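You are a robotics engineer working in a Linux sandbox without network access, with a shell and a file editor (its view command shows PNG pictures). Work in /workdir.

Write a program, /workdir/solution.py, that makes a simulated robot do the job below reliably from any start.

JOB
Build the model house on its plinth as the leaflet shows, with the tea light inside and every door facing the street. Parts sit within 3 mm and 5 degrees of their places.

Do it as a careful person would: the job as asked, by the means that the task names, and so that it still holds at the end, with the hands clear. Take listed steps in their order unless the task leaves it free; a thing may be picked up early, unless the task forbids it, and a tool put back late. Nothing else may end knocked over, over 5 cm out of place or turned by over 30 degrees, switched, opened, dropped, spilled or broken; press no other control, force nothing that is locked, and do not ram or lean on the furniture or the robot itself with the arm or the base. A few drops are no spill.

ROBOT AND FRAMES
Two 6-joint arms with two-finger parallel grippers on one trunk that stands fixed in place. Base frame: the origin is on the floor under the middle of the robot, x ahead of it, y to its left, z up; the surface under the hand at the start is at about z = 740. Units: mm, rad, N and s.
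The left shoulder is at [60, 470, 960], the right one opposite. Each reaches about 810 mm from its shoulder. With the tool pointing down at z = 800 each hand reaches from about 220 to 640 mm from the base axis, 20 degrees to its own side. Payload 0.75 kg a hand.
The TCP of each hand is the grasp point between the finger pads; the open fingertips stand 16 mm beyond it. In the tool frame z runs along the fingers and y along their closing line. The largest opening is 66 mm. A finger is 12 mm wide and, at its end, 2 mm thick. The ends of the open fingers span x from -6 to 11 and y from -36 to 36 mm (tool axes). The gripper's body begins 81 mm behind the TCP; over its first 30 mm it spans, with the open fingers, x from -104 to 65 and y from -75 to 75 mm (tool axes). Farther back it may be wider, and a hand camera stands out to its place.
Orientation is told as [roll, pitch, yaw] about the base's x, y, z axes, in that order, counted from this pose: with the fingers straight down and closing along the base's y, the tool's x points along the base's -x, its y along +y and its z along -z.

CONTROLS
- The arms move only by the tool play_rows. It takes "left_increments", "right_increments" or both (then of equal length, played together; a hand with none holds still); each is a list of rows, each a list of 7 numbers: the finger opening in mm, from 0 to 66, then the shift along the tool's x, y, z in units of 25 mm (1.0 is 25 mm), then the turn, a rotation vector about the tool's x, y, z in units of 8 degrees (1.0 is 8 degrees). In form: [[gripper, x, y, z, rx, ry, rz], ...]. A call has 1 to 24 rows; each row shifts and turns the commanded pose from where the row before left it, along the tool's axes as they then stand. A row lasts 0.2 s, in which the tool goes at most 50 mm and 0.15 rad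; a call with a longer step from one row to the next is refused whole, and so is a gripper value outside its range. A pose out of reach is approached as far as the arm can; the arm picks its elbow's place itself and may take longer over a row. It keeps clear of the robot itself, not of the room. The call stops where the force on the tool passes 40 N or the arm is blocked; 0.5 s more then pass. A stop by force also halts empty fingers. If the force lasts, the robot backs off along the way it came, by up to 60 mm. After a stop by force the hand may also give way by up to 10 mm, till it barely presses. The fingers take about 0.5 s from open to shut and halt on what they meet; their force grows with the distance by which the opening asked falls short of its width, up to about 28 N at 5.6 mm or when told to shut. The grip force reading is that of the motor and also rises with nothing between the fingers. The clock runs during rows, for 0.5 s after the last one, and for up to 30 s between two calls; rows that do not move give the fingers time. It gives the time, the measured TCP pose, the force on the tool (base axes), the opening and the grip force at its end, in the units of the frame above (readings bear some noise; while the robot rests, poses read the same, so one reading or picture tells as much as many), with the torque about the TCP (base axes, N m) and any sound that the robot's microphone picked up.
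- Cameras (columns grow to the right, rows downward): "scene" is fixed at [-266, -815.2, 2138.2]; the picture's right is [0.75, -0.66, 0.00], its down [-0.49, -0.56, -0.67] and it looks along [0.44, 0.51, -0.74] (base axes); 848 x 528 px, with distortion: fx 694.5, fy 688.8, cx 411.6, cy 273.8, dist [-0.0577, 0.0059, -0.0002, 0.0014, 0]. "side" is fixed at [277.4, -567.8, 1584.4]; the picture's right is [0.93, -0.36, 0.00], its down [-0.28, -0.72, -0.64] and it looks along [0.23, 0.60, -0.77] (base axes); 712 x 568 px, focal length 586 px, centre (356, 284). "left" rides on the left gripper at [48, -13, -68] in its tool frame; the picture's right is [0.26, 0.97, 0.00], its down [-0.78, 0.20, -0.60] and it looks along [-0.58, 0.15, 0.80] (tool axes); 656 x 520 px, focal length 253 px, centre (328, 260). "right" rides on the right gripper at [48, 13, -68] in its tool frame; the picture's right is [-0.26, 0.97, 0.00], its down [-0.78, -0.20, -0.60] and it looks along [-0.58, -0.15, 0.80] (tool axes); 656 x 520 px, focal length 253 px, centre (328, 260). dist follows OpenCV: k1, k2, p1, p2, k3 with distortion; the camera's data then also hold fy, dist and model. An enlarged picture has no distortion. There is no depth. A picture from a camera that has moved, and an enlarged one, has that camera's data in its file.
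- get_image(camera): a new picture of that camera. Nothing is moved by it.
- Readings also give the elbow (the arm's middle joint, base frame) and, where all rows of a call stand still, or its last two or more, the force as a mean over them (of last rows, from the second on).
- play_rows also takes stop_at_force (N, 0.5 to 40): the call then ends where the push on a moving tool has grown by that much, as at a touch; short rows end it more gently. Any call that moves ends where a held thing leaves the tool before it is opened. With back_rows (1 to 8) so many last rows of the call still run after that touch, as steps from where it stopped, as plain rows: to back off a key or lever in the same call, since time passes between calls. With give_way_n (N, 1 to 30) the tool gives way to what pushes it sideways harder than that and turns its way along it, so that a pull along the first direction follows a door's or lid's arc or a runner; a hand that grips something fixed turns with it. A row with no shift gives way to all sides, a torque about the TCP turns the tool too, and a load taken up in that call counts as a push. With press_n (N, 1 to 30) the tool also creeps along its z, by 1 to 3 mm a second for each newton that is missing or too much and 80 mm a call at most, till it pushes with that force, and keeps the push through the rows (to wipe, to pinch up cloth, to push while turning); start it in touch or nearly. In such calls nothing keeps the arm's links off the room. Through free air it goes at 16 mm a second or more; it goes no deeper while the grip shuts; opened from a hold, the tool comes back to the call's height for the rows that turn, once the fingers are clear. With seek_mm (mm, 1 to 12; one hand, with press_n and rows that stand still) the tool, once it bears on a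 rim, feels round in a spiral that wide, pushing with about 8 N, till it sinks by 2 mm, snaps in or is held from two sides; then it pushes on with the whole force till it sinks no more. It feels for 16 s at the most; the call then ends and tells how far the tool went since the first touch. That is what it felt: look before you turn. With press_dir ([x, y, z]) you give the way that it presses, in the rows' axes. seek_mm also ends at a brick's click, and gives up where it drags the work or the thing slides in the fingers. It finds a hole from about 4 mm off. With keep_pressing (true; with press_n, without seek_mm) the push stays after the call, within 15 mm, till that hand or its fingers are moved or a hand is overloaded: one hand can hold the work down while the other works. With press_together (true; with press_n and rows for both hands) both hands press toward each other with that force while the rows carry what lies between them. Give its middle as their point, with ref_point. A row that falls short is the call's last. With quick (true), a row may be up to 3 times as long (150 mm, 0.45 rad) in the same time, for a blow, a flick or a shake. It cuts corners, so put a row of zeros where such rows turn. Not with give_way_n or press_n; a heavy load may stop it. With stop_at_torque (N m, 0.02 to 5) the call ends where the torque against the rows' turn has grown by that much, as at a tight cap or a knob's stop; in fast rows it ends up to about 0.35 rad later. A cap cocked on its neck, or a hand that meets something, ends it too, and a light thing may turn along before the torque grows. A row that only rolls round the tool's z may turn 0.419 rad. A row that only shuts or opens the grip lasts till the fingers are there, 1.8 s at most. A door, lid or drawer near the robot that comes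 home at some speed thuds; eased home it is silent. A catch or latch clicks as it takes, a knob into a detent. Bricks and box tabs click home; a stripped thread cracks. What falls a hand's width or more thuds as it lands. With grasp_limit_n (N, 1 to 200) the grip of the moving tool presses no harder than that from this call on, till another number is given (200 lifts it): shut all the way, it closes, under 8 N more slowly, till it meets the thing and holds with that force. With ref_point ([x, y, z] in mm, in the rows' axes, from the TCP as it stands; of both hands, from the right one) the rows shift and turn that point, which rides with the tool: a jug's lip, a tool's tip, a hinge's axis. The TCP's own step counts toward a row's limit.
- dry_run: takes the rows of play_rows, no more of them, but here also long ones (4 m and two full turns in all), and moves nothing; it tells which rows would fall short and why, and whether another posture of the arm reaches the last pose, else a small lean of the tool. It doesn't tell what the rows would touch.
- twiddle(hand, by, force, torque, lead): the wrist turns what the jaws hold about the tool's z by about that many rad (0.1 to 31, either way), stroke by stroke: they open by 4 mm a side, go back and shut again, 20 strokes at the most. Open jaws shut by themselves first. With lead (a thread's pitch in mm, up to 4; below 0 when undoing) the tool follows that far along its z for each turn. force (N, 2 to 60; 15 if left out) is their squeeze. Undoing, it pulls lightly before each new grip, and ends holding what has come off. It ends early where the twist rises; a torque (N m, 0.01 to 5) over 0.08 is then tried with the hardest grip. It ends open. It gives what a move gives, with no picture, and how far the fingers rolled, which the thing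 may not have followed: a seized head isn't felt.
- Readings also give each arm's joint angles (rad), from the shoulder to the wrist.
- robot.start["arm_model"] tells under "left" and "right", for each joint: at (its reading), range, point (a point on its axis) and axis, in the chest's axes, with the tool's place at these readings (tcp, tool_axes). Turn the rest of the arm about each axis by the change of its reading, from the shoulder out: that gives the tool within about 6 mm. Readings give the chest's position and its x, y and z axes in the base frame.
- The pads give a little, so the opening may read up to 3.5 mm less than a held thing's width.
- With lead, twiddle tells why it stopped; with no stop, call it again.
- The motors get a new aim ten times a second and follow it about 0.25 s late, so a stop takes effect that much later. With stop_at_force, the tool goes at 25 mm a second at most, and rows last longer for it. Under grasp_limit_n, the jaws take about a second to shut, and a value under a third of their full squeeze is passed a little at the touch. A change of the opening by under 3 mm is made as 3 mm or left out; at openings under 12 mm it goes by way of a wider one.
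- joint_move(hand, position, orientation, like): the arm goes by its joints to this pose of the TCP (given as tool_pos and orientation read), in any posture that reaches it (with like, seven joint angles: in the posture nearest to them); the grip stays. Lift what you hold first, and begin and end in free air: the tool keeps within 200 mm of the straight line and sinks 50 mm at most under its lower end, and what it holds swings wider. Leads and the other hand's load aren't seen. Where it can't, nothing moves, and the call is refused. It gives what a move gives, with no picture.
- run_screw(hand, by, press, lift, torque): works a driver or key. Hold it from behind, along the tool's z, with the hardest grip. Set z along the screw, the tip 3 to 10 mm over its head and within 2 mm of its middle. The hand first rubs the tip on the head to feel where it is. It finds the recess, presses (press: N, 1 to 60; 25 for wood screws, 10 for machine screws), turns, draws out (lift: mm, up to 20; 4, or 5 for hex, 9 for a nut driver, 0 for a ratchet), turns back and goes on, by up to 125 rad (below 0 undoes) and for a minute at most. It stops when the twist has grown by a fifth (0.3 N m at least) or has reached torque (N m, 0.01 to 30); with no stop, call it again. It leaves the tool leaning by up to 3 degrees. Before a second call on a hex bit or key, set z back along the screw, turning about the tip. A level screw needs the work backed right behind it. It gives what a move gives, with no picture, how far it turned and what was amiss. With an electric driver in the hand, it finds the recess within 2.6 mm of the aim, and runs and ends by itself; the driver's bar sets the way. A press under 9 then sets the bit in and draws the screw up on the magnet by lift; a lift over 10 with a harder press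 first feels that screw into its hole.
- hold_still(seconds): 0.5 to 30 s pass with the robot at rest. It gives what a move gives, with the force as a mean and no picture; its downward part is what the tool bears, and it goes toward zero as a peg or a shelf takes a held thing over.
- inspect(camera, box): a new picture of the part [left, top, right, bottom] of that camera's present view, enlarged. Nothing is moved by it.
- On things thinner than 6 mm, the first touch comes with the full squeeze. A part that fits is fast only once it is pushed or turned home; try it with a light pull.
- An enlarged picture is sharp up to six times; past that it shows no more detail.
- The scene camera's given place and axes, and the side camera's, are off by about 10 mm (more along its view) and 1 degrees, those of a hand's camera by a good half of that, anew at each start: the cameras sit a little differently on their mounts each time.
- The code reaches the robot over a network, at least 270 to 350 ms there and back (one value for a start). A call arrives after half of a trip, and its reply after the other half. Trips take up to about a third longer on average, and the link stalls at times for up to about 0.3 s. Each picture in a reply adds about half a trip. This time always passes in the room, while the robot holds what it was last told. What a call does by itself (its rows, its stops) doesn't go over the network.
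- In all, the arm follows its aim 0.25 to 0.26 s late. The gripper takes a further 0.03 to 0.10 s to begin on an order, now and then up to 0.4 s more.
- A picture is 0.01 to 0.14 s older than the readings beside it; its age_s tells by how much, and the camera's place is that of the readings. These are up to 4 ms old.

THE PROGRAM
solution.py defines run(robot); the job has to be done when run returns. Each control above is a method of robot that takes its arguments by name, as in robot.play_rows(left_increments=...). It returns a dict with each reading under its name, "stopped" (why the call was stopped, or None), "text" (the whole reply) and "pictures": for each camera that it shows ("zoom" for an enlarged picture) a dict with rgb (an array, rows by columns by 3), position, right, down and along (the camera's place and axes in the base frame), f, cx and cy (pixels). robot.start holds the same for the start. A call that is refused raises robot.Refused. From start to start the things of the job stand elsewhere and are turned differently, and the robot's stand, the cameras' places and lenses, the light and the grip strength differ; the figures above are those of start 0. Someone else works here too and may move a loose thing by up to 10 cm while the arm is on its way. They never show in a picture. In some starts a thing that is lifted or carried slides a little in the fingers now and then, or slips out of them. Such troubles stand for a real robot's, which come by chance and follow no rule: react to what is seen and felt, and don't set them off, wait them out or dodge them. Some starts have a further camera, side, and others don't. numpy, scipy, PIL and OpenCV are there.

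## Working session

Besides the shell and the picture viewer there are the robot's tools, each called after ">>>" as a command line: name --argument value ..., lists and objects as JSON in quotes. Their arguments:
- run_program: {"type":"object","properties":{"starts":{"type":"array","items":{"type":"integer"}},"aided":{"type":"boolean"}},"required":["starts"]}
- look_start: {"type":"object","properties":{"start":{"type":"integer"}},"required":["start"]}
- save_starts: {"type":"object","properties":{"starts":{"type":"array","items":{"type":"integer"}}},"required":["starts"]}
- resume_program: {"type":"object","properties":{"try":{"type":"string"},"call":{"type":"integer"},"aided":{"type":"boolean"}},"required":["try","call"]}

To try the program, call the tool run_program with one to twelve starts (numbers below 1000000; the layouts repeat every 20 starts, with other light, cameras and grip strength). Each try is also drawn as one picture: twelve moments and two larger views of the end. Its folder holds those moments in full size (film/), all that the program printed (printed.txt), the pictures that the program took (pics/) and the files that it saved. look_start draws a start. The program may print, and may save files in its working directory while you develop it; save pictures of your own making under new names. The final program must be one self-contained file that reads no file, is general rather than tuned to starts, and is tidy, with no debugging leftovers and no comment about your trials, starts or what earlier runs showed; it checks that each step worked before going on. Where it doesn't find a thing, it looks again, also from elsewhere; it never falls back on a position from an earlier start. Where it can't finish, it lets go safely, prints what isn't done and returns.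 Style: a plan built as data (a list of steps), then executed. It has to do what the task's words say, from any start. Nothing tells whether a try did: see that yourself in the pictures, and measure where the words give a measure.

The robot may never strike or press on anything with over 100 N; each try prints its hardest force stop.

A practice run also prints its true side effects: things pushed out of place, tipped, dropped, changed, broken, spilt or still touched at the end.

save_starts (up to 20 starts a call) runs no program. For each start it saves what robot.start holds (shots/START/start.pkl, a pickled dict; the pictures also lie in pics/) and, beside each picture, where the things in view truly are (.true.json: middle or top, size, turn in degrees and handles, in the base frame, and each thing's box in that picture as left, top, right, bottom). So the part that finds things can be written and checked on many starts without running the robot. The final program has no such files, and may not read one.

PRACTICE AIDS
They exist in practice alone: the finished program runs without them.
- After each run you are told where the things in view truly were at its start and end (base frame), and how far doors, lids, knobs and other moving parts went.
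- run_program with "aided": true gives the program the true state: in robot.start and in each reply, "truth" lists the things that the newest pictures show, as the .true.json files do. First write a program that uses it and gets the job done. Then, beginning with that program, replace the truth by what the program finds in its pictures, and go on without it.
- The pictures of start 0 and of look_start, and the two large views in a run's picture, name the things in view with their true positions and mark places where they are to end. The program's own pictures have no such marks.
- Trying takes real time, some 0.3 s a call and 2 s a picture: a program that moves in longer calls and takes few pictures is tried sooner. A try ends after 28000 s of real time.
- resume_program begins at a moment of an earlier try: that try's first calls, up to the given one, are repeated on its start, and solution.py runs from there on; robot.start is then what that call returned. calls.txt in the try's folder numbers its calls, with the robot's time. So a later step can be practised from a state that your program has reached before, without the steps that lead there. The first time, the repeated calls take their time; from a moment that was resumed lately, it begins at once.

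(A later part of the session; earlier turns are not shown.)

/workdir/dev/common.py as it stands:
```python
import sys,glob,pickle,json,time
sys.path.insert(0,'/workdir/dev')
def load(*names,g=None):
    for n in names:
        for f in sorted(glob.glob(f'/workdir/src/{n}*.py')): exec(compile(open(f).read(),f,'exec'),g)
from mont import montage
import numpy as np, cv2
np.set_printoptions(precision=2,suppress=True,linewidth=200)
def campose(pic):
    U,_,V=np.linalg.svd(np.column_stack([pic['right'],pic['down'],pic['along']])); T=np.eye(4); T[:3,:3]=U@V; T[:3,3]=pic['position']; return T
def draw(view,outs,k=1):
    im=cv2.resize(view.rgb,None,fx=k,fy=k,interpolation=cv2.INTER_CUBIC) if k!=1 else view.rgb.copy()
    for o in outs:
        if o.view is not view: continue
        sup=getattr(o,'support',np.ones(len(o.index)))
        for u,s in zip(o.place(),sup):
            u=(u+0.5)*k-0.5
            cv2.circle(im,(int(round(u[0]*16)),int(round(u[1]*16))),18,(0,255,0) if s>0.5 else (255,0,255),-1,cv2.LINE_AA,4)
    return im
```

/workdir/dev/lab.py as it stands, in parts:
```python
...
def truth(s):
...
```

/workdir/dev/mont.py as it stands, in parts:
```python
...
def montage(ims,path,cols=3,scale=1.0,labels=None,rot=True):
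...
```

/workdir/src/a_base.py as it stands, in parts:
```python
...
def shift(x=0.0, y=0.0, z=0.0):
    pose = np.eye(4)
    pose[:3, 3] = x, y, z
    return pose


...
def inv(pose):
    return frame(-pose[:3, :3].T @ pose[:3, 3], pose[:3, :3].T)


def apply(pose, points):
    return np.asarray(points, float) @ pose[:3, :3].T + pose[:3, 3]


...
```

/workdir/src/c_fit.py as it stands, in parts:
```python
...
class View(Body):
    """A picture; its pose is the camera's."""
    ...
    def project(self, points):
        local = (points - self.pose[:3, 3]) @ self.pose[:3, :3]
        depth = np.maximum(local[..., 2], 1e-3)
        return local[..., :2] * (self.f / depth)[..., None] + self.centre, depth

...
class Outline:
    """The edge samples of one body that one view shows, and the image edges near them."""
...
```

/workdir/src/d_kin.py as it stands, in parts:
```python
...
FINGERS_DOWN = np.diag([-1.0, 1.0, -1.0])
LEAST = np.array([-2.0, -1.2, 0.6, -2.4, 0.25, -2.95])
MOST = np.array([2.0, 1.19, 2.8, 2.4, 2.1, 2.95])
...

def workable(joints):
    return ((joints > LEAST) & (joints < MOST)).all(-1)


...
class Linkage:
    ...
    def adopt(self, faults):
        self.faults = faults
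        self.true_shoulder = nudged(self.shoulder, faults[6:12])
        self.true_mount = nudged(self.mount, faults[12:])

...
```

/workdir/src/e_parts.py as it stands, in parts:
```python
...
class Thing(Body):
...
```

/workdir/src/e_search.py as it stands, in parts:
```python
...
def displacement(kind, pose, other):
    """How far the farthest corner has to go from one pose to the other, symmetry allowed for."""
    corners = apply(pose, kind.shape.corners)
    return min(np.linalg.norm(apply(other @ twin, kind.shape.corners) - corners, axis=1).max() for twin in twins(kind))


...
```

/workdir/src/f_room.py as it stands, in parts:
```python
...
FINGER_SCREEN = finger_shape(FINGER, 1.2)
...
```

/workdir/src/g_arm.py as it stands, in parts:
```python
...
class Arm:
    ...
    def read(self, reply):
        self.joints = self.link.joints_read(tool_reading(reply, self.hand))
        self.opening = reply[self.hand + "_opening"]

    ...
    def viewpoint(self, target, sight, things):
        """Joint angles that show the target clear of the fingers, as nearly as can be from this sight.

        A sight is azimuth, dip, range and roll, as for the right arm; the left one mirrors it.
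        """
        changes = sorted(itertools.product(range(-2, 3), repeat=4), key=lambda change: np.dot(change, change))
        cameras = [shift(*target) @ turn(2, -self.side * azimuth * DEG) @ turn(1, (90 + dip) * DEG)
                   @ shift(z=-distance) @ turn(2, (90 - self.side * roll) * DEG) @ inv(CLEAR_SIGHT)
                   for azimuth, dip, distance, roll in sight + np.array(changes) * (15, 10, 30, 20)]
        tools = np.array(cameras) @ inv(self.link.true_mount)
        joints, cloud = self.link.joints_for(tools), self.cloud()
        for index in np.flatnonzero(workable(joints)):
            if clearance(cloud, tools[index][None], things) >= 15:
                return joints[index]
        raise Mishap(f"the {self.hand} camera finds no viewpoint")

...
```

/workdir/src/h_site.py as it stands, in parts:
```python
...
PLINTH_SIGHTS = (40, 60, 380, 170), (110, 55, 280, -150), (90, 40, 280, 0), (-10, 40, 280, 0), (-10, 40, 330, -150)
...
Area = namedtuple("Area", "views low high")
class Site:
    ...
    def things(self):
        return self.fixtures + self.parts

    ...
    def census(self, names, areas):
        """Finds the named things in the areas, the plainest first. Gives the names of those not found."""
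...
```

>>> run_program --starts '[1,5,9,10,11,12,14,15]'

```text
start 1: the program crashed; ended at 86 s after 30 calls; force stops 0; side effects: none; picture: runs/008_start1/film.png
truly, at the start (base frame, mm): tea light middle [522.0, 197.0, 766.0], turned 23.0 degrees; shop storey middle [667.0, 112.0, 769.0], turned 123.0 degrees; teal storey middle [595.0, 215.0, 771.0], turned -91.0 degrees; pink storey middle [568.0, 337.0, 771.0], turned 164.0 degrees; flower trough middle [451.0, 281.0, 763.0], turned 26.0 degrees; flower trough middle [440.0, 373.0, 751.0], turned 17.0 degrees; balcony floor middle [667.0, -161.0, 759.0], turned -65.0 degrees; balcony floor middle [601.0, -262.0, 760.0], turned -90.0 degrees; roof terrace middle [513.0, -350.0, 758.0], turned -90.0 degrees; stair hut middle [455.0, -183.0, 770.0], turned -94.0 degrees; water tank middle [543.0, -162.0, 769.0], turned -102.0 degrees; street lamp middle [623.0, -347.0, 811.0], turned -90.0 degrees; balcony board middle [558.0, -262.0, 752.0], turned -90.0 degrees; street plinth middle [548.0, -22.0, 757.0], turned -90.0 degrees; storey board middle [550.0, 216.0, 744.0], turned -91.0 degrees; checked napkin middle [573.0, -484.0, 764.0], its own corners [[555.0, -579.0, 751.0], [615.0, -478.0, 740.0], [524.0, -388.0, 740.0], [470.0, -527.0, 741.0]], 24% lying open
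truly, at the end (base frame, mm): tea light middle [522.0, 197.0, 766.0], turned 23.0 degrees; shop storey middle [667.0, 112.0, 769.0], turned 123.0 degrees; teal storey middle [595.0, 215.0, 771.0], turned -91.0 degrees; pink storey middle [568.0, 337.0, 771.0], turned 164.0 degrees; flower trough middle [451.0, 281.0, 763.0], turned 26.0 degrees; flower trough middle [440.0, 373.0, 751.0], turned 17.0 degrees; balcony floor middle [667.0, -161.0, 759.0], turned -65.0 degrees; balcony floor middle [601.0, -262.0, 760.0], turned -90.0 degrees; roof terrace middle [513.0, -350.0, 758.0], turned -90.0 degrees; stair hut middle [455.0, -183.0, 770.0], turned -94.0 degrees; water tank middle [543.0, -162.0, 769.0], turned -102.0 degrees; street lamp middle [623.0, -347.0, 811.0], turned -90.0 degrees; street plinth middle [548.0, -22.0, 757.0], turned -90.0 degrees; balcony board middle [558.0, -262.0, 752.0], turned -90.0 degrees; checked napkin middle [573.0, -484.0, 764.0], its own corners [[554.0, -579.0, 751.0], [615.0, -478.0, 740.0], [524.0, -388.0, 740.0], [470.0, -527.0, 741.0]], 24% lying open; storey board middle [550.0, 216.0, 744.0], turned -91.0 degrees
Traceback (most recent call last):
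  File "solution.py", line 1268, in run
    site.calibrate(a); note(h,np.array([apart(c,a.link.camera(q))[0] for q,c,w in a.link.sightings]),a.paving)
    ~~~~~~~~~~~~~~^^^
  File "solution.py", line 1201, in calibrate
    view = self.look(arm, target, sight, self.plinth.corners if known else None, 45)
  File "solution.py", line 1192, in look
    arm.travel(arm.viewpoint(target, sight, self.obstacles()), self.obstacles())
    ~~~~~~~~~~^^^^^^^^^^^^^^^^^^^^^^^^^^^^^^^^^^^^^^^^^^^^^^^^^^^^^^^^^^^^^^^^^^
  File "solution.py", line 1091, in travel
    self.glide(self.route(goal, things), BRISK)
    ~~~~~~~~~~^^^^^^^^^^^^^^^^^^^^^^^^^^^^^^^^^
  File "solution.py", line 1038, in glide
    self.send(paced(corners, pace))
    ~~~~~~~~~^^^^^^^^^^^^^^^^^^^^^^
  File "solution.py", line 1022, in send
    raise Mishap(f"the {self.hand} arm stopped: {reply['stopped'] or 'out of reach'}")
<run_path>.Mishap: the left arm stopped: out of reach

start 5: the program ran to its end; ended at 102 s after 39 calls; force stops 0; side effects: none; picture: runs/008_start5/film.png
truly, at the start (base frame, mm): tea light middle [696.0, 106.0, 755.0], turned -93.0 degrees; shop storey middle [567.0, 115.0, 771.0], turned 156.0 degrees; teal storey middle [603.0, 218.0, 771.0], turned -90.0 degrees; pink storey middle [631.0, 336.0, 771.0], turned -135.0 degrees; flower trough middle [520.0, 309.0, 763.0], turned -118.0 degrees; flower trough middle [463.0, 285.0, 763.0], turned -112.0 degrees; balcony floor middle [634.0, -164.0, 760.0], turned 180.0 degrees; balcony floor middle [601.0, -262.0, 760.0], turned -90.0 degrees; roof terrace middle [513.0, -350.0, 758.0], turned -90.0 degrees; stair hut middle [442.0, -179.0, 767.0], turned -115.0 degrees; water tank middle [555.0, -174.0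, 769.0], turned -72.0 degrees; street lamp middle [623.0, -347.0, 811.0], turned -90.0 degrees; street plinth middle [548.0, -22.0, 757.0], turned -90.0 degrees; balcony board middle [558.0, -262.0, 752.0], turned -90.0 degrees; storey board middle [558.0, 218.0, 744.0], turned -90.0 degrees
truly, at the end (base frame, mm): tea light middle [696.0, 106.0, 755.0], turned -93.0 degrees; shop storey middle [567.0, 115.0, 771.0], turned 156.0 degrees; teal storey middle [603.0, 218.0, 771.0], turned -90.0 degrees; pink storey middle [631.0, 336.0, 771.0], turned -135.0 degrees; flower trough middle [520.0, 309.0, 763.0], turned -118.0 degrees; flower trough middle [463.0, 285.0, 763.0], turned -112.0 degrees; balcony floor middle [634.0, -164.0, 760.0], turned 180.0 degrees; balcony floor middle [601.0, -262.0, 760.0], turned -90.0 degrees; roof terrace middle [513.0, -350.0, 758.0], turned -90.0 degrees; stair hut middle [442.0, -179.0, 767.0], turned -115.0 degrees; water tank middle [555.0, -174.0, 769.0], turned -72.0 degrees; street lamp middle [623.0, -347.0, 811.0], turned -90.0 degrees; storey board middle [558.0, 218.0, 744.0], turned -90.0 degrees; balcony board middle [558.0, -262.0, 752.0], turned -90.0 degrees; orange t-shirt middle [559.0, 506.0, 772.0], its own corners (two of the hem, then the upper outer ends) [[563.0, 427.0, 741.0], [555.0, 499.0, 741.0], [657.0, 555.0, 741.0], [482.0, 451.0, 741.0]], the middle of its top edge [581.0, 590.0, 745.0], 20% lying open; checked napkin middle [573.0, -484.0, 764.0], its own corners [[550.0, -581.0, 758.0], [614.0, -478.0, 740.0], [524.0, -388.0, 740.0], [471.0, -526.0, 741.0]], 24% lying open

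start 9: the program crashed; ended at 100 s after 33 calls; force stops 0; side effects: none; picture: runs/008_start9/film.png
truly, at the start (base frame, mm): tea light middle [466.0, 291.0, 766.0], turned 111.0 degrees; shop storey middle [616.0, 111.0, 771.0], turned -155.0 degrees; teal storey middle [533.0, 116.0, 771.0], turned -178.0 degrees; pink storey middle [592.0, 342.0, 771.0], turned 167.0 degrees; flower trough middle [428.0, 122.0, 751.0], turned -107.0 degrees; flower trough middle [510.0, 311.0, 763.0], turned -98.0 degrees; balcony floor middle [565.0, -160.0, 759.0], turned 174.0 degrees; balcony floor middle [663.0, -274.0, 759.0], turned 76.0 degrees; roof terrace middle [511.0, -345.0, 757.0], turned -89.0 degrees; stair hut middle [483.0, -168.0, 769.0], turned -89.0 degrees; water tank middle [484.0, -258.0, 769.0], turned -89.0 degrees; street lamp middle [621.0, -341.0, 810.0], turned -89.0 degrees; storey board middle [556.0, 222.0, 744.0], turned -88.0 degrees; street plinth middle [548.0, -22.0, 757.0], turned -90.0 degrees
truly, at the end (base frame, mm): tea light middle [466.0, 291.0, 766.0], turned 111.0 degrees; shop storey middle [616.0, 111.0, 771.0], turned -155.0 degrees; teal storey middle [533.0, 116.0, 771.0], turned -178.0 degrees; pink storey middle [592.0, 342.0, 771.0], turned 167.0 degrees; flower trough middle [428.0, 122.0, 751.0], turned -107.0 degrees; flower trough middle [510.0, 311.0, 763.0], turned -98.0 degrees; balcony floor middle [565.0, -160.0, 759.0], turned 174.0 degrees; balcony floor middle [663.0, -274.0, 759.0], turned 76.0 degrees; roof terrace middle [511.0, -345.0, 757.0], turned -89.0 degrees; stair hut middle [483.0, -168.0, 769.0], turned -89.0 degrees; water tank middle [484.0, -258.0, 769.0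], turned -89.0 degrees; street lamp middle [621.0, -341.0, 810.0], turned -89.0 degrees; street plinth middle [548.0, -22.0, 757.0], turned -90.0 degrees; balcony board middle [554.0, -257.0, 752.0], turned -89.0 degrees; checked napkin middle [572.0, -486.0, 765.0], its own corners [[547.0, -581.0, 759.0], [614.0, -477.0, 740.0], [523.0, -390.0, 740.0], [469.0, -525.0, 742.0]], 24% lying open; storey board middle [556.0, 222.0, 744.0], turned -88.0 degrees
Traceback (most recent call last):
  File "solution.py", line 1268, in run
    site.calibrate(a); note(h,np.array([apart(c,a.link.camera(q))[0] for q,c,w in a.link.sightings]),a.paving)
    ~~~~~~~~~~~~~~^^^
  File "solution.py", line 1201, in calibrate
    view = self.look(arm, target, sight, self.plinth.corners if known else None, 45)
  File "solution.py", line 1192, in look
    arm.travel(arm.viewpoint(target, sight, self.obstacles()), self.obstacles())
    ~~~~~~~~~~^^^^^^^^^^^^^^^^^^^^^^^^^^^^^^^^^^^^^^^^^^^^^^^^^^^^^^^^^^^^^^^^^^
  File "solution.py", line 1091, in travel
    self.glide(self.route(goal, things), BRISK)
    ~~~~~~~~~~^^^^^^^^^^^^^^^^^^^^^^^^^^^^^^^^^
  File "solution.py", line 1038, in glide
    self.send(paced(corners, pace))
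    ~~~~~~~~~^^^^^^^^^^^^^^^^^^^^^^
  File "solution.py", line 1022, in send
    raise Mishap(f"the {self.hand} arm stopped: {reply['stopped'] or 'out of reach'}")
<run_path>.Mishap: the left arm stopped: out of reach

start 10: the program ran to its end; ended at 104 s after 40 calls; force stops 0; side effects: none; picture: runs/008_start10/film.png
truly, at the start (base frame, mm): tea light middle [497.0, 106.0, 766.0], turned -129.0 degrees; shop storey middle [594.0, 146.0, 771.0], turned -23.0 degrees; teal storey middle [591.0, 242.0, 771.0], turned -80.0 degrees; pink storey middle [599.0, 353.0, 771.0], turned 138.0 degrees; flower trough middle [465.0, 229.0, 763.0], turned -112.0 degrees; flower trough middle [459.0, 349.0, 763.0], turned 81.0 degrees; balcony floor middle [571.0, -153.0, 760.0], turned 59.0 degrees; balcony floor middle [601.0, -262.0, 760.0], turned -90.0 degrees; roof terrace middle [513.0, -350.0, 758.0], turned -90.0 degrees; stair hut middle [461.0, -195.0, 770.0], turned 18.0 degrees; water tank middle [488.0, -262.0, 769.0], turned -90.0 degrees; street lamp middle [623.0, -347.0, 811.0], turned -90.0 degrees; street plinth middle [548.0, -22.0, 757.0], turned -90.0 degrees; storey board middle [547.0, 235.0, 744.0], turned -80.0 degrees; balcony board middle [558.0, -262.0, 752.0], turned -90.0 degrees
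truly, at the end (base frame, mm): tea light middle [497.0, 106.0, 766.0], turned -129.0 degrees; shop storey middle [594.0, 146.0, 771.0], turned -23.0 degrees; teal storey middle [591.0, 242.0, 771.0], turned -80.0 degrees; pink storey middle [599.0, 353.0, 771.0], turned 138.0 degrees; flower trough middle [465.0, 229.0, 763.0], turned -112.0 degrees; flower trough middle [459.0, 349.0, 763.0], turned 81.0 degrees; balcony floor middle [571.0, -153.0, 760.0], turned 59.0 degrees; balcony floor middle [601.0, -262.0, 760.0], turned -90.0 degrees; roof terrace middle [513.0, -350.0, 758.0], turned -90.0 degrees; stair hut middle [461.0, -195.0, 770.0], turned 18.0 degrees; water tank middle [488.0, -262.0, 769.0], turned -90.0 degrees; street lamp middle [623.0, -347.0, 811.0], turned -90.0 degrees; balcony board middle [558.0, -262.0, 752.0], turned -90.0 degrees; storey board middle [547.0, 235.0, 744.0], turned -80.0 degrees; checked napkin middle [573.0, -484.0, 764.0], its own corners [[553.0, -579.0, 753.0], [615.0, -478.0, 740.0], [524.0, -388.0, 740.0], [471.0, -527.0, 741.0]], 24% lying open; orange t-shirt middle [559.0, 506.0, 772.0], its own corners (two of the hem, then the upper outer ends) [[563.0, 427.0, 741.0], [555.0, 499.0, 741.0], [657.0, 555.0, 741.0], [482.0, 451.0, 741.0]], the middle of its top edge [581.0, 590.0, 745.0], 20% lying open

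start 11: the program ran to its end; ended at 106 s after 41 calls; force stops 0; side effects: none; picture: runs/008_start11/film.png
truly, at the start (base frame, mm): tea light middle [439.0, 293.0, 762.0], turned 151.0 degrees; shop storey middle [471.0, 195.0, 771.0], turned 100.0 degrees; teal storey middle [642.0, 206.0, 771.0], turned -84.0 degrees; pink storey middle [671.0, 293.0, 770.0], turned 0.0 degrees; flower trough middle [599.0, 356.0, 762.0], turned -140.0 degrees; flower trough middle [519.0, 310.0, 763.0], turned 169.0 degrees; balcony floor middle [609.0, -166.0, 759.0], turned 67.0 degrees; balcony floor middle [595.0, -250.0, 759.0], turned -92.0 degrees; roof terrace middle [504.0, -335.0, 757.0], turned -92.0 degrees; stair hut middle [438.0, -143.0, 767.0], turned 49.0 degrees; water tank middle [466.0, -215.0, 769.0], turned 59.0 degrees; street lamp middle [614.0, -336.0, 810.0], turned -92.0 degrees; street plinth middle [548.0, -22.0, 757.0], turned -90.0 degrees; balcony board middle [552.0, -248.0, 752.0], turned -92.0 degrees; storey board middle [558.0, 218.0, 744.0], turned -90.0 degrees
truly, at the end (base frame, mm): tea light middle [439.0, 293.0, 762.0], turned 151.0 degrees; shop storey middle [471.0, 195.0, 771.0], turned 100.0 degrees; teal storey middle [642.0, 206.0, 771.0], turned -84.0 degrees; pink storey middle [671.0, 293.0, 770.0], turned 0.0 degrees; flower trough middle [599.0, 356.0, 762.0], turned -140.0 degrees; flower trough middle [519.0, 310.0, 763.0], turned 169.0 degrees; balcony floor middle [609.0, -166.0, 759.0], turned 67.0 degrees; balcony floor middle [595.0, -250.0, 759.0], turned -92.0 degrees; roof terrace middle [504.0, -335.0, 757.0], turned -92.0 degrees; stair hut middle [438.0, -143.0,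 767.0], turned 49.0 degrees; water tank middle [466.0, -215.0, 769.0], turned 59.0 degrees; street lamp middle [614.0, -336.0, 810.0], turned -92.0 degrees; balcony board middle [552.0, -248.0, 752.0], turned -92.0 degrees; storey board middle [558.0, 218.0, 744.0], turned -90.0 degrees; checked napkin middle [572.0, -486.0, 765.0], its own corners [[547.0, -581.0, 759.0], [614.0, -477.0, 740.0], [524.0, -388.0, 740.0], [469.0, -525.0, 742.0]], 24% lying open; orange t-shirt middle [559.0, 506.0, 772.0], its own corners (two of the hem, then the upper outer ends) [[563.0, 427.0, 741.0], [555.0, 499.0, 741.0], [657.0, 555.0, 741.0], [482.0, 451.0, 741.0]], the middle of its top edge [581.0, 590.0, 745.0], 20% lying open

start 12: the program ran to its end; ended at 105 s after 39 calls; force stops 0; side effects: none; picture: runs/008_start12/film.png
truly, at the start (base frame, mm): tea light middle [463.0, 222.0, 766.0], turned 105.0 degrees; shop storey middle [575.0, 131.0, 771.0], turned 165.0 degrees; teal storey middle [605.0, 330.0, 771.0], turned -14.0 degrees; pink storey middle [668.0, 133.0, 770.0], turned -21.0 degrees; flower trough middle [424.0, 123.0, 751.0], turned 68.0 degrees; flower trough middle [523.0, 284.0, 763.0], turned 138.0 degrees; balcony floor middle [595.0, -172.0, 760.0], turned -92.0 degrees; balcony floor middle [591.0, -262.0, 760.0], turned -92.0 degrees; roof terrace middle [500.0, -347.0, 758.0], turned -92.0 degrees; stair hut middle [482.0, -168.0, 770.0], turned -92.0 degrees; water tank middle [478.0, -258.0, 769.0], turned -92.0 degrees; street lamp middle [610.0, -348.0, 811.0], turned -92.0 degrees; street plinth middle [548.0, -22.0, 757.0], turned -90.0 degrees; balcony board middle [548.0, -261.0, 752.0], turned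 -92.0 degrees; storey board middle [558.0, 218.0, 744.0], turned -90.0 degrees
truly, at the end (base frame, mm): tea light middle [463.0, 222.0, 766.0], turned 105.0 degrees; shop storey middle [575.0, 131.0, 771.0], turned 165.0 degrees; teal storey middle [605.0, 330.0, 771.0], turned -14.0 degrees; pink storey middle [668.0, 133.0, 770.0], turned -21.0 degrees; flower trough middle [424.0, 123.0, 751.0], turned 68.0 degrees; flower trough middle [523.0, 284.0, 763.0], turned 138.0 degrees; balcony floor middle [595.0, -172.0, 760.0], turned -92.0 degrees; balcony floor middle [591.0, -262.0, 760.0], turned -92.0 degrees; roof terrace middle [500.0, -347.0, 758.0], turned -92.0 degrees; stair hut middle [482.0, -168.0, 770.0], turned -92.0 degrees; water tank middle [478.0, -258.0, 769.0], turned -92.0 degrees; street lamp middle [610.0, -348.0, 811.0], turned -92.0 degrees; storey board middle [558.0, 218.0, 744.0], turned -90.0 degrees; balcony board middle [548.0, -261.0, 752.0], turned -92.0 degrees; orange t-shirt middle [559.0, 506.0, 772.0], its own corners (two of the hem, then the upper outer ends) [[563.0, 427.0, 741.0], [555.0, 499.0, 741.0], [657.0, 555.0, 741.0], [482.0, 451.0, 741.0]], the middle of its top edge [581.0, 590.0, 745.0], 20% lying open; checked napkin middle [573.0, -483.0, 764.0], its own corners [[555.0, -579.0, 750.0], [615.0, -478.0, 740.0], [524.0, -388.0, 740.0], [470.0, -526.0, 741.0]], 24% lying open

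start 14: the program crashed; ended at 83 s after 30 calls; force stops 0; side effects: none; picture: runs/008_start14/film.png
truly, at the start (base frame, mm): tea light middle [491.0, 120.0, 766.0], turned -123.0 degrees; shop storey middle [600.0, 105.0, 771.0], turned 120.0 degrees; teal storey middle [545.0, 219.0, 771.0], turned 15.0 degrees; pink storey middle [553.0, 348.0, 771.0], turned -26.0 degrees; flower trough middle [424.0, 268.0, 751.0], turned 61.0 degrees; flower trough middle [446.0, 144.0, 763.0], turned -97.0 degrees; balcony floor middle [639.0, -162.0, 760.0], turned 53.0 degrees; balcony floor middle [601.0, -262.0, 760.0], turned -90.0 degrees; roof terrace middle [513.0, -350.0, 758.0], turned -90.0 degrees; stair hut middle [486.0, -121.0, 767.0], turned 166.0 degrees; water tank middle [476.0, -212.0, 769.0], turned 148.0 degrees; street lamp middle [623.0, -347.0, 811.0], turned -90.0 degrees; storey board middle [557.0, 221.0, 744.0], turned -95.0 degrees; street plinth middle [548.0, -22.0, 757.0], turned -90.0 degrees; balcony board middle [558.0, -262.0, 752.0], turned -90.0 degrees; orange t-shirt middle [559.0, 506.0, 772.0], its own corners (two of the hem, then the upper outer ends) [[563.0, 427.0, 741.0], [555.0, 499.0, 741.0], [657.0, 555.0, 741.0], [482.0, 451.0, 741.0]], the middle of its top edge [581.0, 590.0, 745.0], 20% lying open
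truly, at the end (base frame, mm): tea light middle [491.0, 120.0, 766.0], turned -123.0 degrees; shop storey middle [600.0, 105.0, 771.0], turned 120.0 degrees; teal storey middle [545.0, 219.0, 771.0], turned 15.0 degrees; pink storey middle [553.0, 348.0, 771.0], turned -26.0 degrees; flower trough middle [424.0, 268.0, 751.0], turned 61.0 degrees; flower trough middle [446.0, 144.0, 763.0], turned -97.0 degrees; balcony floor middle [639.0, -162.0, 760.0], turned 53.0 degrees; balcony floor middle [601.0, -262.0, 760.0], turned -90.0 degrees; roof terrace middle [513.0, -350.0, 758.0], turned -90.0 degrees; stair hut middle [486.0, -121.0, 767.0], turned 166.0 degrees; water tank middle [476.0, -212.0, 769.0], turned 148.0 degrees; street lamp middle [623.0, -347.0, 811.0], turned -90.0 degrees; street plinth middle [548.0, -22.0, 757.0], turned -90.0 degrees; balcony board middle [558.0, -262.0, 752.0], turned -90.0 degrees; checked napkin middle [573.0, -484.0, 764.0], its own corners [[551.0, -582.0, 758.0], [614.0, -478.0, 740.0], [524.0, -388.0, 740.0], [470.0, -526.0, 741.0]], 24% lying open; storey board middle [557.0, 221.0, 744.0], turned -95.0 degrees
Traceback (most recent call last):
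  File "solution.py", line 1268, in run
    site.calibrate(a); note(h,np.array([apart(c,a.link.camera(q))[0] for q,c,w in a.link.sightings]),a.paving)
    ~~~~~~~~~~~~~~^^^
  File "solution.py", line 1201, in calibrate
    view = self.look(arm, target, sight, self.plinth.corners if known else None, 45)
  File "solution.py", line 1192, in look
    arm.travel(arm.viewpoint(target, sight, self.obstacles()), self.obstacles())
    ~~~~~~~~~~^^^^^^^^^^^^^^^^^^^^^^^^^^^^^^^^^^^^^^^^^^^^^^^^^^^^^^^^^^^^^^^^^^
  File "solution.py", line 1091, in travel
    self.glide(self.route(goal, things), BRISK)
    ~~~~~~~~~~^^^^^^^^^^^^^^^^^^^^^^^^^^^^^^^^^
  File "solution.py", line 1038, in glide
    self.send(paced(corners, pace))
    ~~~~~~~~~^^^^^^^^^^^^^^^^^^^^^^
  File "solution.py", line 1022, in send
    raise Mishap(f"the {self.hand} arm stopped: {reply['stopped'] or 'out of reach'}")
<run_path>.Mishap: the left arm stopped: out of reach

start 15: the program ran to its end; ended at 105 s after 39 calls; force stops 0; side effects: none; picture: runs/008_start15/film.png
truly, at the start (base frame, mm): tea light middle [502.0, 77.0, 763.0], turned 2.0 degrees; shop storey middle [629.0, 101.0, 771.0], turned -121.0 degrees; teal storey middle [626.0, 198.0, 771.0], turned 85.0 degrees; pink storey middle [605.0, 345.0, 771.0], turned -177.0 degrees; flower trough middle [516.0, 215.0, 763.0], turned -53.0 degrees; flower trough middle [495.0, 280.0, 763.0], turned -60.0 degrees; balcony floor middle [602.0, -163.0, 759.0], turned -87.0 degrees; balcony floor middle [607.0, -253.0, 759.0], turned -87.0 degrees; roof terrace middle [541.0, -335.0, 757.0], turned -83.0 degrees; stair hut middle [467.0, -145.0, 769.0], turned 63.0 degrees; water tank middle [494.0, -259.0, 769.0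], turned -87.0 degrees; street lamp middle [633.0, -337.0, 810.0], turned -87.0 degrees; storey board middle [558.0, 218.0, 744.0], turned -90.0 degrees; street plinth middle [548.0, -22.0, 757.0], turned -90.0 degrees; orange t-shirt middle [559.0, 506.0, 772.0], its own corners (two of the hem, then the upper outer ends) [[563.0, 427.0, 741.0], [555.0, 499.0, 741.0], [657.0, 555.0, 741.0], [482.0, 451.0, 741.0]], the middle of its top edge [581.0, 590.0, 745.0], 20% lying open
truly, at the end (base frame, mm): tea light middle [502.0, 77.0, 763.0], turned 2.0 degrees; shop storey middle [629.0, 101.0, 771.0], turned -121.0 degrees; teal storey middle [626.0, 198.0, 771.0], turned 85.0 degrees; pink storey middle [605.0, 345.0, 771.0], turned -177.0 degrees; flower trough middle [516.0, 215.0, 763.0], turned -53.0 degrees; flower trough middle [495.0, 280.0, 763.0], turned -60.0 degrees; balcony floor middle [602.0, -163.0, 759.0], turned -87.0 degrees; balcony floor middle [607.0, -253.0, 759.0], turned -87.0 degrees; roof terrace middle [541.0, -335.0, 757.0], turned -83.0 degrees; stair hut middle [467.0, -145.0, 769.0], turned 63.0 degrees; water tank middle [494.0, -259.0, 769.0], turned -87.0 degrees; street lamp middle [633.0, -337.0, 810.0], turned -87.0 degrees; storey board middle [558.0, 218.0, 744.0], turned -90.0 degrees; orange t-shirt middle [559.0, 506.0, 772.0], its own corners (two of the hem, then the upper outer ends) [[563.0, 427.0, 741.0], [555.0, 499.0, 741.0], [657.0, 555.0, 741.0], [482.0, 451.0, 741.0]], the middle of its top edge [581.0, 590.0, 745.0], 20% lying open; balcony board middle [564.0, -255.0, 752.0], turned -87.0 degrees; checked napkin middle [572.0, -486.0, 765.0], its own corners [[546.0, -581.0, 759.0], [614.0, -477.0, 740.0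], [523.0, -389.0, 740.0], [469.0, -525.0, 742.0]], 24% lying open
```

```bash
cd /workdir; ls runs/008_start1; tail -4 runs/008_start1/calls.txt | cut -c1-900; cat runs/008_start*/notes.txt
```

```text
calls.txt
film
film.png
notes.txt
pics
printed.txt
solution.py
27 73.1 s inspect
28 78.9 s play_rows
29 79.3 s inspect
30 85.8 s play_rows
right [1.39 0.37 0.19 0.57 0.22] [ 0.02 -0.1   5.2 ]
right [1.62 0.2  0.19 0.26 0.36] [ 0.01 -0.09  5.06]
left [0.81 0.26 0.27 0.14 0.22] [ 0.03 -0.15  5.16]
right [1.92 0.39 0.49 0.31 0.33] [ 0.01 -0.09  5.12]
left [0.51 0.26 0.11 0.19 0.25] [ 0.01 -0.06  5.21]
right [1.26 0.27 0.27 0.17 0.17] [ 0.02 -0.1   5.44]
left [1.42 0.5  0.26 0.48 0.25] [ 0.02 -0.1   5.25]
right [1.58 0.36 0.51 0.29 0.21] [ 0.01 -0.09  5.25]
right [0.61 0.18 0.17 0.15 0.32] [ 0.02 -0.1   5.19]
left [2.73 0.32 0.25 0.44 0.44] [ 0.03 -0.11  5.06]
right [0.92 0.58 0.34 0.33 0.21] [-0.03 -0.07  5.33]
left [1.62 0.25 0.36 0.24 0.16] [-0.01 -0.08  5.23]
right [0.08 0.25 0.14 0.2  0.14] [ 0.06 -0.14  5.12]
```

```bash
cd /workdir; cat > dev/s4.py <<'E'
from lab import *
st=pickle.load(open('shots/1/start.pkl','rb'))
print(np.array(st['arm_model']['left']['range']))
class R: start=st
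for s in (5,10,11,12,15):
    pl,A,F=pickle.load(open(f'runs/008_start{s}/log.pkl','rb'))
    a=Arm(R,'left'); a.link.adopt(F['left']); print(F['left'][:6])
    ob=[Thing('unexplored',shift(550,0,740)),Thing('surround',pl)]
    for sg in PLINTH_SIGHTS: print('  ',a.viewpoint(pl[:3,3],sg,ob),end='')
    print()
E
python3 dev/s4.py; for s in 1 9 14; do ls runs/008_start$s/pics | tail -2; done
```

```text
[[-3.05  3.05]
 [-1.82  1.22]
 [ 0.    0.  ]
 [ 0.03  3.11]
 [-3.05  3.05]
 [-1.83  2.2 ]
 [-3.05  3.05]]
[ 0.   -0.01 -0.   -0.03 -0.03  0.01]
   [-0.81  0.14  1.74  0.04  0.58 -2.78]   [-0.42  0.74  1.11 -0.8   1.11 -1.83]   [-0.44  0.83  0.88 -0.61  1.25  1.58]   [-1.16  0.94  0.69  0.69  1.39 -1.12]   [-1.39  0.98  0.87  1.14  1.46  1.43]
[-0.    0.    0.   -0.01 -0.02 -0.01]
   [-1.08  0.24  1.64  0.66  0.77  2.53]   [-0.35  0.86  0.85 -0.79  1.35 -1.75]   [-0.48  0.77  0.97 -0.62  1.15  1.52]   [-1.13  0.87  0.81  0.68  1.29 -1.54]   [-1.42  0.81  1.15  1.12  1.35  1.08]
[-0.    0.01 -0.01 -0.01 -0.01 -0.03]
   [-1.04  0.23  1.61  0.58  0.75  2.66]   [-0.38  0.98  0.67 -0.8   1.38 -1.78]   [-0.46  0.75  1.03 -0.64  1.13  1.59]   [-1.15  0.88  0.79  0.66  1.3  -1.51]   [-1.36  0.77  1.25  1.15  1.26  1.07]
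[ 0.   -0.01  0.   -0.01 -0.01  0.02]
   [-0.82  0.11  1.76  0.07  0.53 -2.86]   [-0.41  0.7   1.19 -0.86  1.03 -1.8 ]   [-0.44  0.77  0.97 -0.63  1.19  1.58]   [-1.16  0.96  0.62  0.64  1.41 -1.12]   [-1.4   1.    0.81  1.11  1.49  1.44]
[ 0.   -0.01 -0.01 -0.04 -0.02 -0.05]
   [-0.83  0.14  1.74  0.13  0.55 -2.8 ]   [-0.43  0.72  1.16 -0.81  1.05 -1.76]   [-0.45  0.81  0.92 -0.59  1.22  1.64]   [-1.16  0.97  0.62  0.69  1.42 -1.05]   [-1.39  1.03  0.77  1.16  1.5   1.53]
039_zoom.json
039_zoom.png
043_zoom.json
043_zoom.png
039_zoom.json
039_zoom.png
```

```bash
cd /workdir; python3 - <<'E'
p='src/d_kin.py'; s=open(p).read()
s=s.replace("LEAST = np.array([-2.0, -1.2, 0.6,","LEAST = np.array([-2.0, -1.2, 0.72,")
s=s.replace('''def workable(joints):
    return ((joints > LEAST) & (joints < MOST)).all(-1)''','''def workable(joints, margin=0.0):
    return ((joints > LEAST + margin) & (joints < MOST - margin)).all(-1)''')
open(p,'w').write(s)
p='src/g_arm.py'; s=open(p).read()
s=s.replace("np.flatnonzero(workable(joints)):","np.flatnonzero(workable(joints, 0.15)):")
open(p,'w').write(s)
E
cat >> dev/lab.py <<'E'
PL=shift(548,-22,766)
def unpack(p):
    v=View(p['pic'],p['pose'],screens=[(FINGER_SCREEN,s) for s in p['seats']],paving=p['paving']); v.joints=p['joints']; return v
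KIT=['shop storey','teal storey','pink storey','trough','trough','tea light','hut','tank','lamp','roof','floor','floor']
def overlay(v,things,k=1):
    return draw(v,[Outline(v,t,things) for t in things if t.name not in('surround','unexplored')],k)
E
cat > dev/d3.py <<'E'
from lab import *
for d in sys.argv[1:]:
    s=int(d.split('start')[1]); pl,A,F=pickle.load(open(f'runs/{d}/log.pkl','rb')); T=truth(s); W=PL@inv(pl); t0=time.time()
    site=Site({}); site.plinth=Thing('plinth',pl); site.fixtures=[site.plinth,Thing('surround',shift(*pl[:3,3]))]
    areas=[Area([unpack(p) for p in V],lo,hi) for V,lo,hi in A]
    m=site.census(['board']*2,areas)+site.census(KIT,areas); out=[]
    for t in site.things[2:]:
        P=W@t.pose; mid=apply(P,t.shape.middle); tr=min([x for x in T if x.name==t.name],key=lambda x:np.linalg.norm(x.middle-mid))
        dd=displacement(t.kind,P,tr.pose); tilt=np.degrees(np.arccos(P[2,2]))
        bad=np.linalg.norm(mid-tr.centre)>4 or abs(tilt-tr.tilt)>5 or (tr.tilt<3 and dd>6)
        out.append(f'{t.name[:5]} {t.colour:.2f}/{t.edges:.2f}'+(f' BAD({mid-tr.centre} d{dd:.0f} tilt {tilt:.0f}/{tr.tilt})' if bad else ''))
    print(s,f'{time.time()-t0:.0f}s missing',m,', '.join(out))
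    montage([overlay(v,site.things) for a in areas for v in a.views],f'/tmp/c{s}.png',3,1,rot=False)
E
(python3 dev/d3.py 008_start5 008_start10 008_start11 > /tmp/a.txt &  python3 dev/d3.py 008_start12 008_start15 > /tmp/b.txt; wait); cat /tmp/a.txt /tmp/b.txt
```

```text
5 66s missing ['board', 'board'] roof 1.06/0.71, tea l 0.96/0.73, teal  0.83/0.78, hut 0.74/0.73, lamp 0.64/0.72, troug 0.67/0.68, tank 0.68/0.66, floor 0.80/0.60 BAD([-0.01 -0.25 -4.19] d60 tilt 179/0), troug 0.63/0.64, floor 0.85/0.51 BAD([ 0.02 -0.52 -4.58] d61 tilt 178/0), pink  0.77/0.52 BAD([ 2.11  1.82 -1.98] d52 tilt 91/0), shop  0.73/0.52 BAD([-1.1   0.25 -1.76] d106 tilt 91/0)
10 75s missing ['board', 'board'] pink  0.97/0.83 BAD([1.19 1.22 0.23] d68 tilt 180/0), teal  0.86/0.82, roof 1.05/0.70, tea l 0.78/0.82, hut 0.87/0.70, floor 0.81/0.63, troug 0.70/0.67, shop  0.82/0.60 BAD([ 0.1   0.39 -2.16] d51 tilt 91/0), floor 0.76/0.61, troug 0.63/0.66, tank 0.60/0.67, lamp 0.53/0.71
11 41s missing [] board 0.45/0.62, board 0.45/0.65, shop  0.94/0.84 BAD([-0.03 -0.18  0.87] d69 tilt 180/0), teal  0.88/0.83, roof 1.06/0.71, hut 0.76/0.75, troug 0.74/0.69, troug 0.72/0.70, floor 0.79/0.64, lamp 0.62/0.74, floor 0.81/0.62 BAD([-0.39  0.46 -4.15] d61 tilt 176/0), pink  0.82/0.55 BAD([-2.01  0.31  0.3 ] d105 tilt 108/18), tank 0.54/0.67, tea l 0.95/0.35 BAD([ 285.37 -221.64   -9.88] d380 tilt 95/22)
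12 62s missing ['board', 'board'] roof 1.05/0.75, tea l 0.84/0.82, hut 0.88/0.75 BAD([-0.24  0.15  0.71] d62 tilt 1/0), troug 0.85/0.66, lamp 0.67/0.74, tank 0.68/0.70, floor 0.80/0.63, floor 0.78/0.65, pink  0.84/0.53 BAD([-1.7   1.32 -1.12] d56 tilt 101/12), shop  0.88/0.80 BAD([ 0.18  0.3  -0.27] d93 tilt 180/0), troug 0.64/0.64, teal  0.67/0.52 BAD([-1.37  0.73 -2.04] d51 tilt 91/0)
15 75s missing ['board', 'board'] roof 1.04/0.77, teal  0.91/0.75 BAD([1.07 0.02 0.65] d68 tilt 180/0), tea l 0.87/0.74, hut 0.91/0.71, shop  0.70/0.76, lamp 0.68/0.74, floor 0.78/0.65, tank 0.62/0.72, floor 0.77/0.63, troug 0.58/0.61, pink  0.79/0.49 BAD([0.54 0.16 0.78] d47 tilt 85/0), troug 0.57/0.59
```

View /tmp/c5.png

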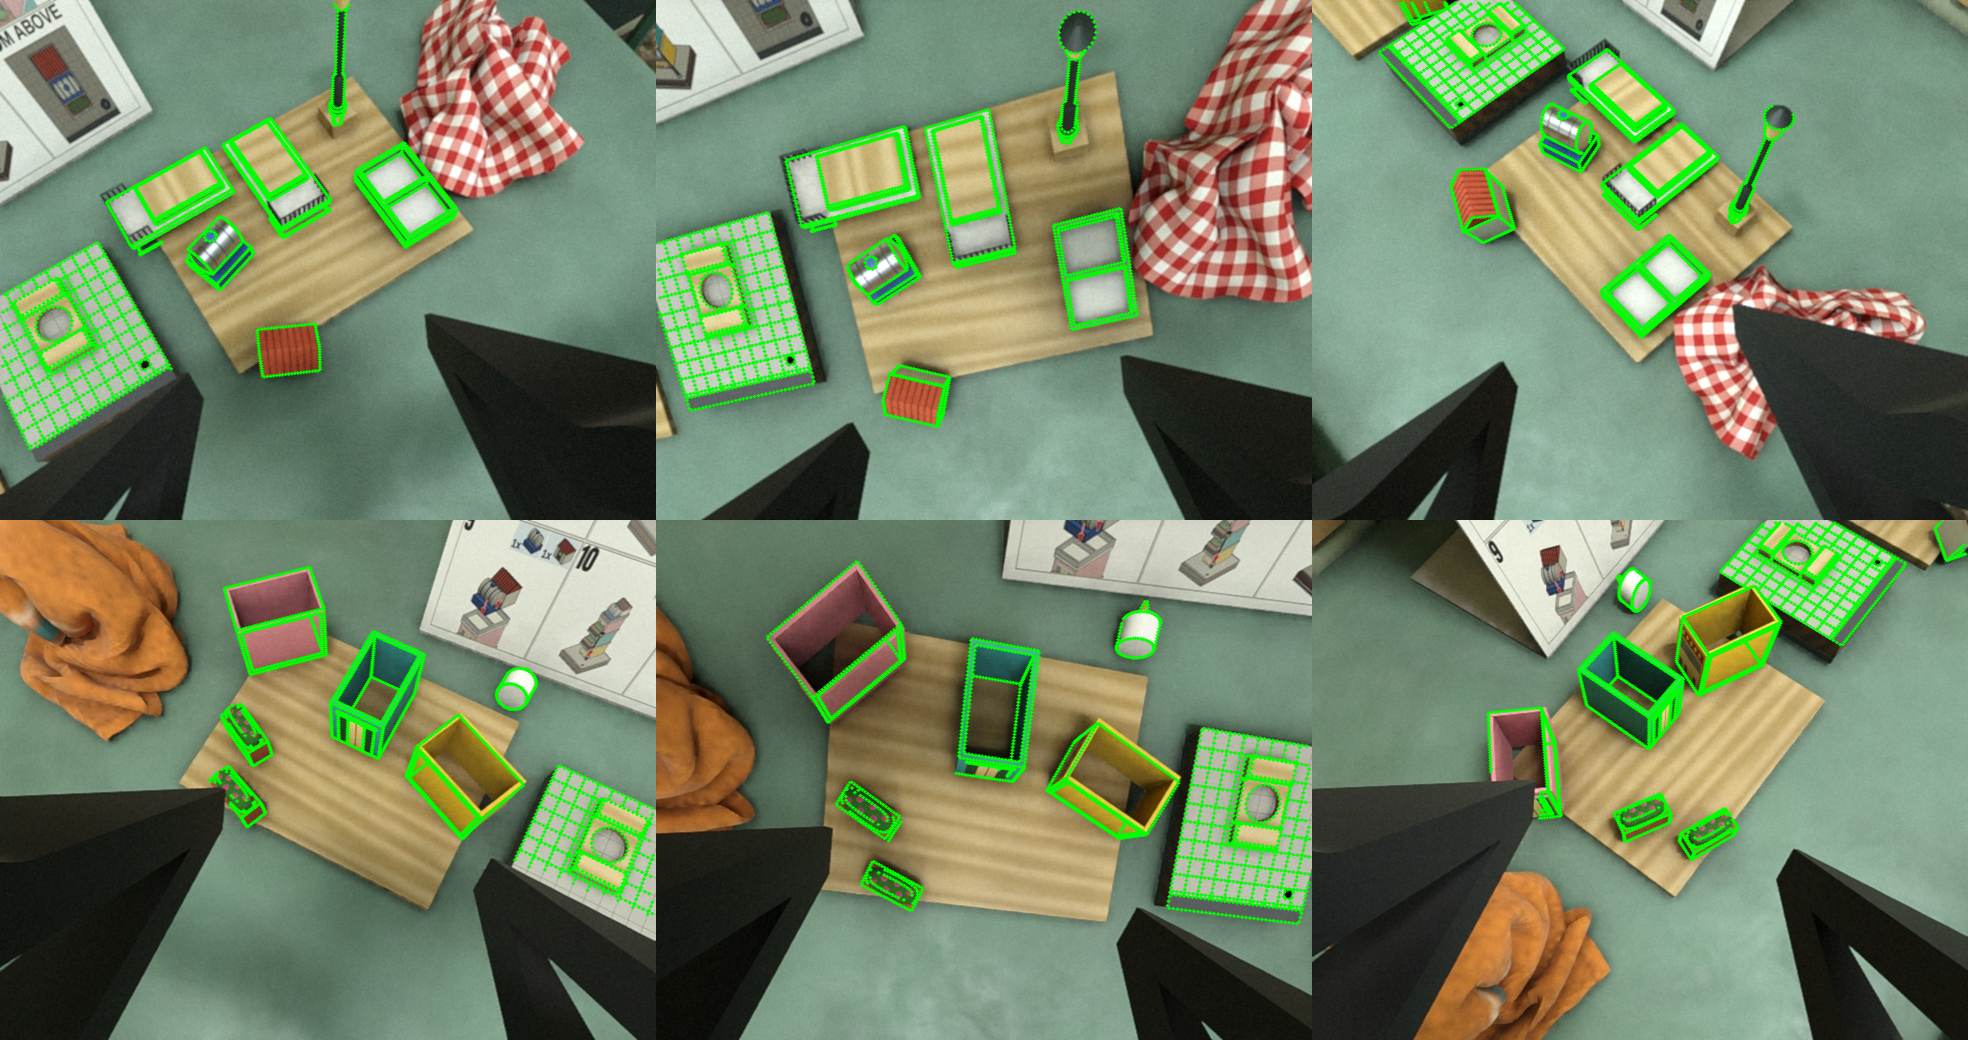

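```bash
cd /workdir; cat > dev/crop.py <<'E'
from lab import *
ims=[];lab=[]
for a in sys.argv[1:]:
    d,n=a.split(':'); s=int(d.split('start')[1]); pl,A,F=pickle.load(open(f'runs/{d}/log.pkl','rb')); W=pl@inv(PL)
    t=[t for t in truth(s) if t.name.startswith(n)][0]; c=apply(W,t.centre)
    for p in A[int(c[1]>0)][0]:
        v=unpack(p); u=v.project(c)[0]; ims.append(cv2.getRectSubPix(v.rgb,(80,80),(float(u[0]),float(u[1])))); lab.append(a[9:])
montage(ims,'/tmp/v.png',6,3,lab,rot=False)
E
python3 dev/crop.py 008_start11:tea\ l 008_start12:hut 008_start15:teal 008_start10:pink
```

```text
(no output)
```

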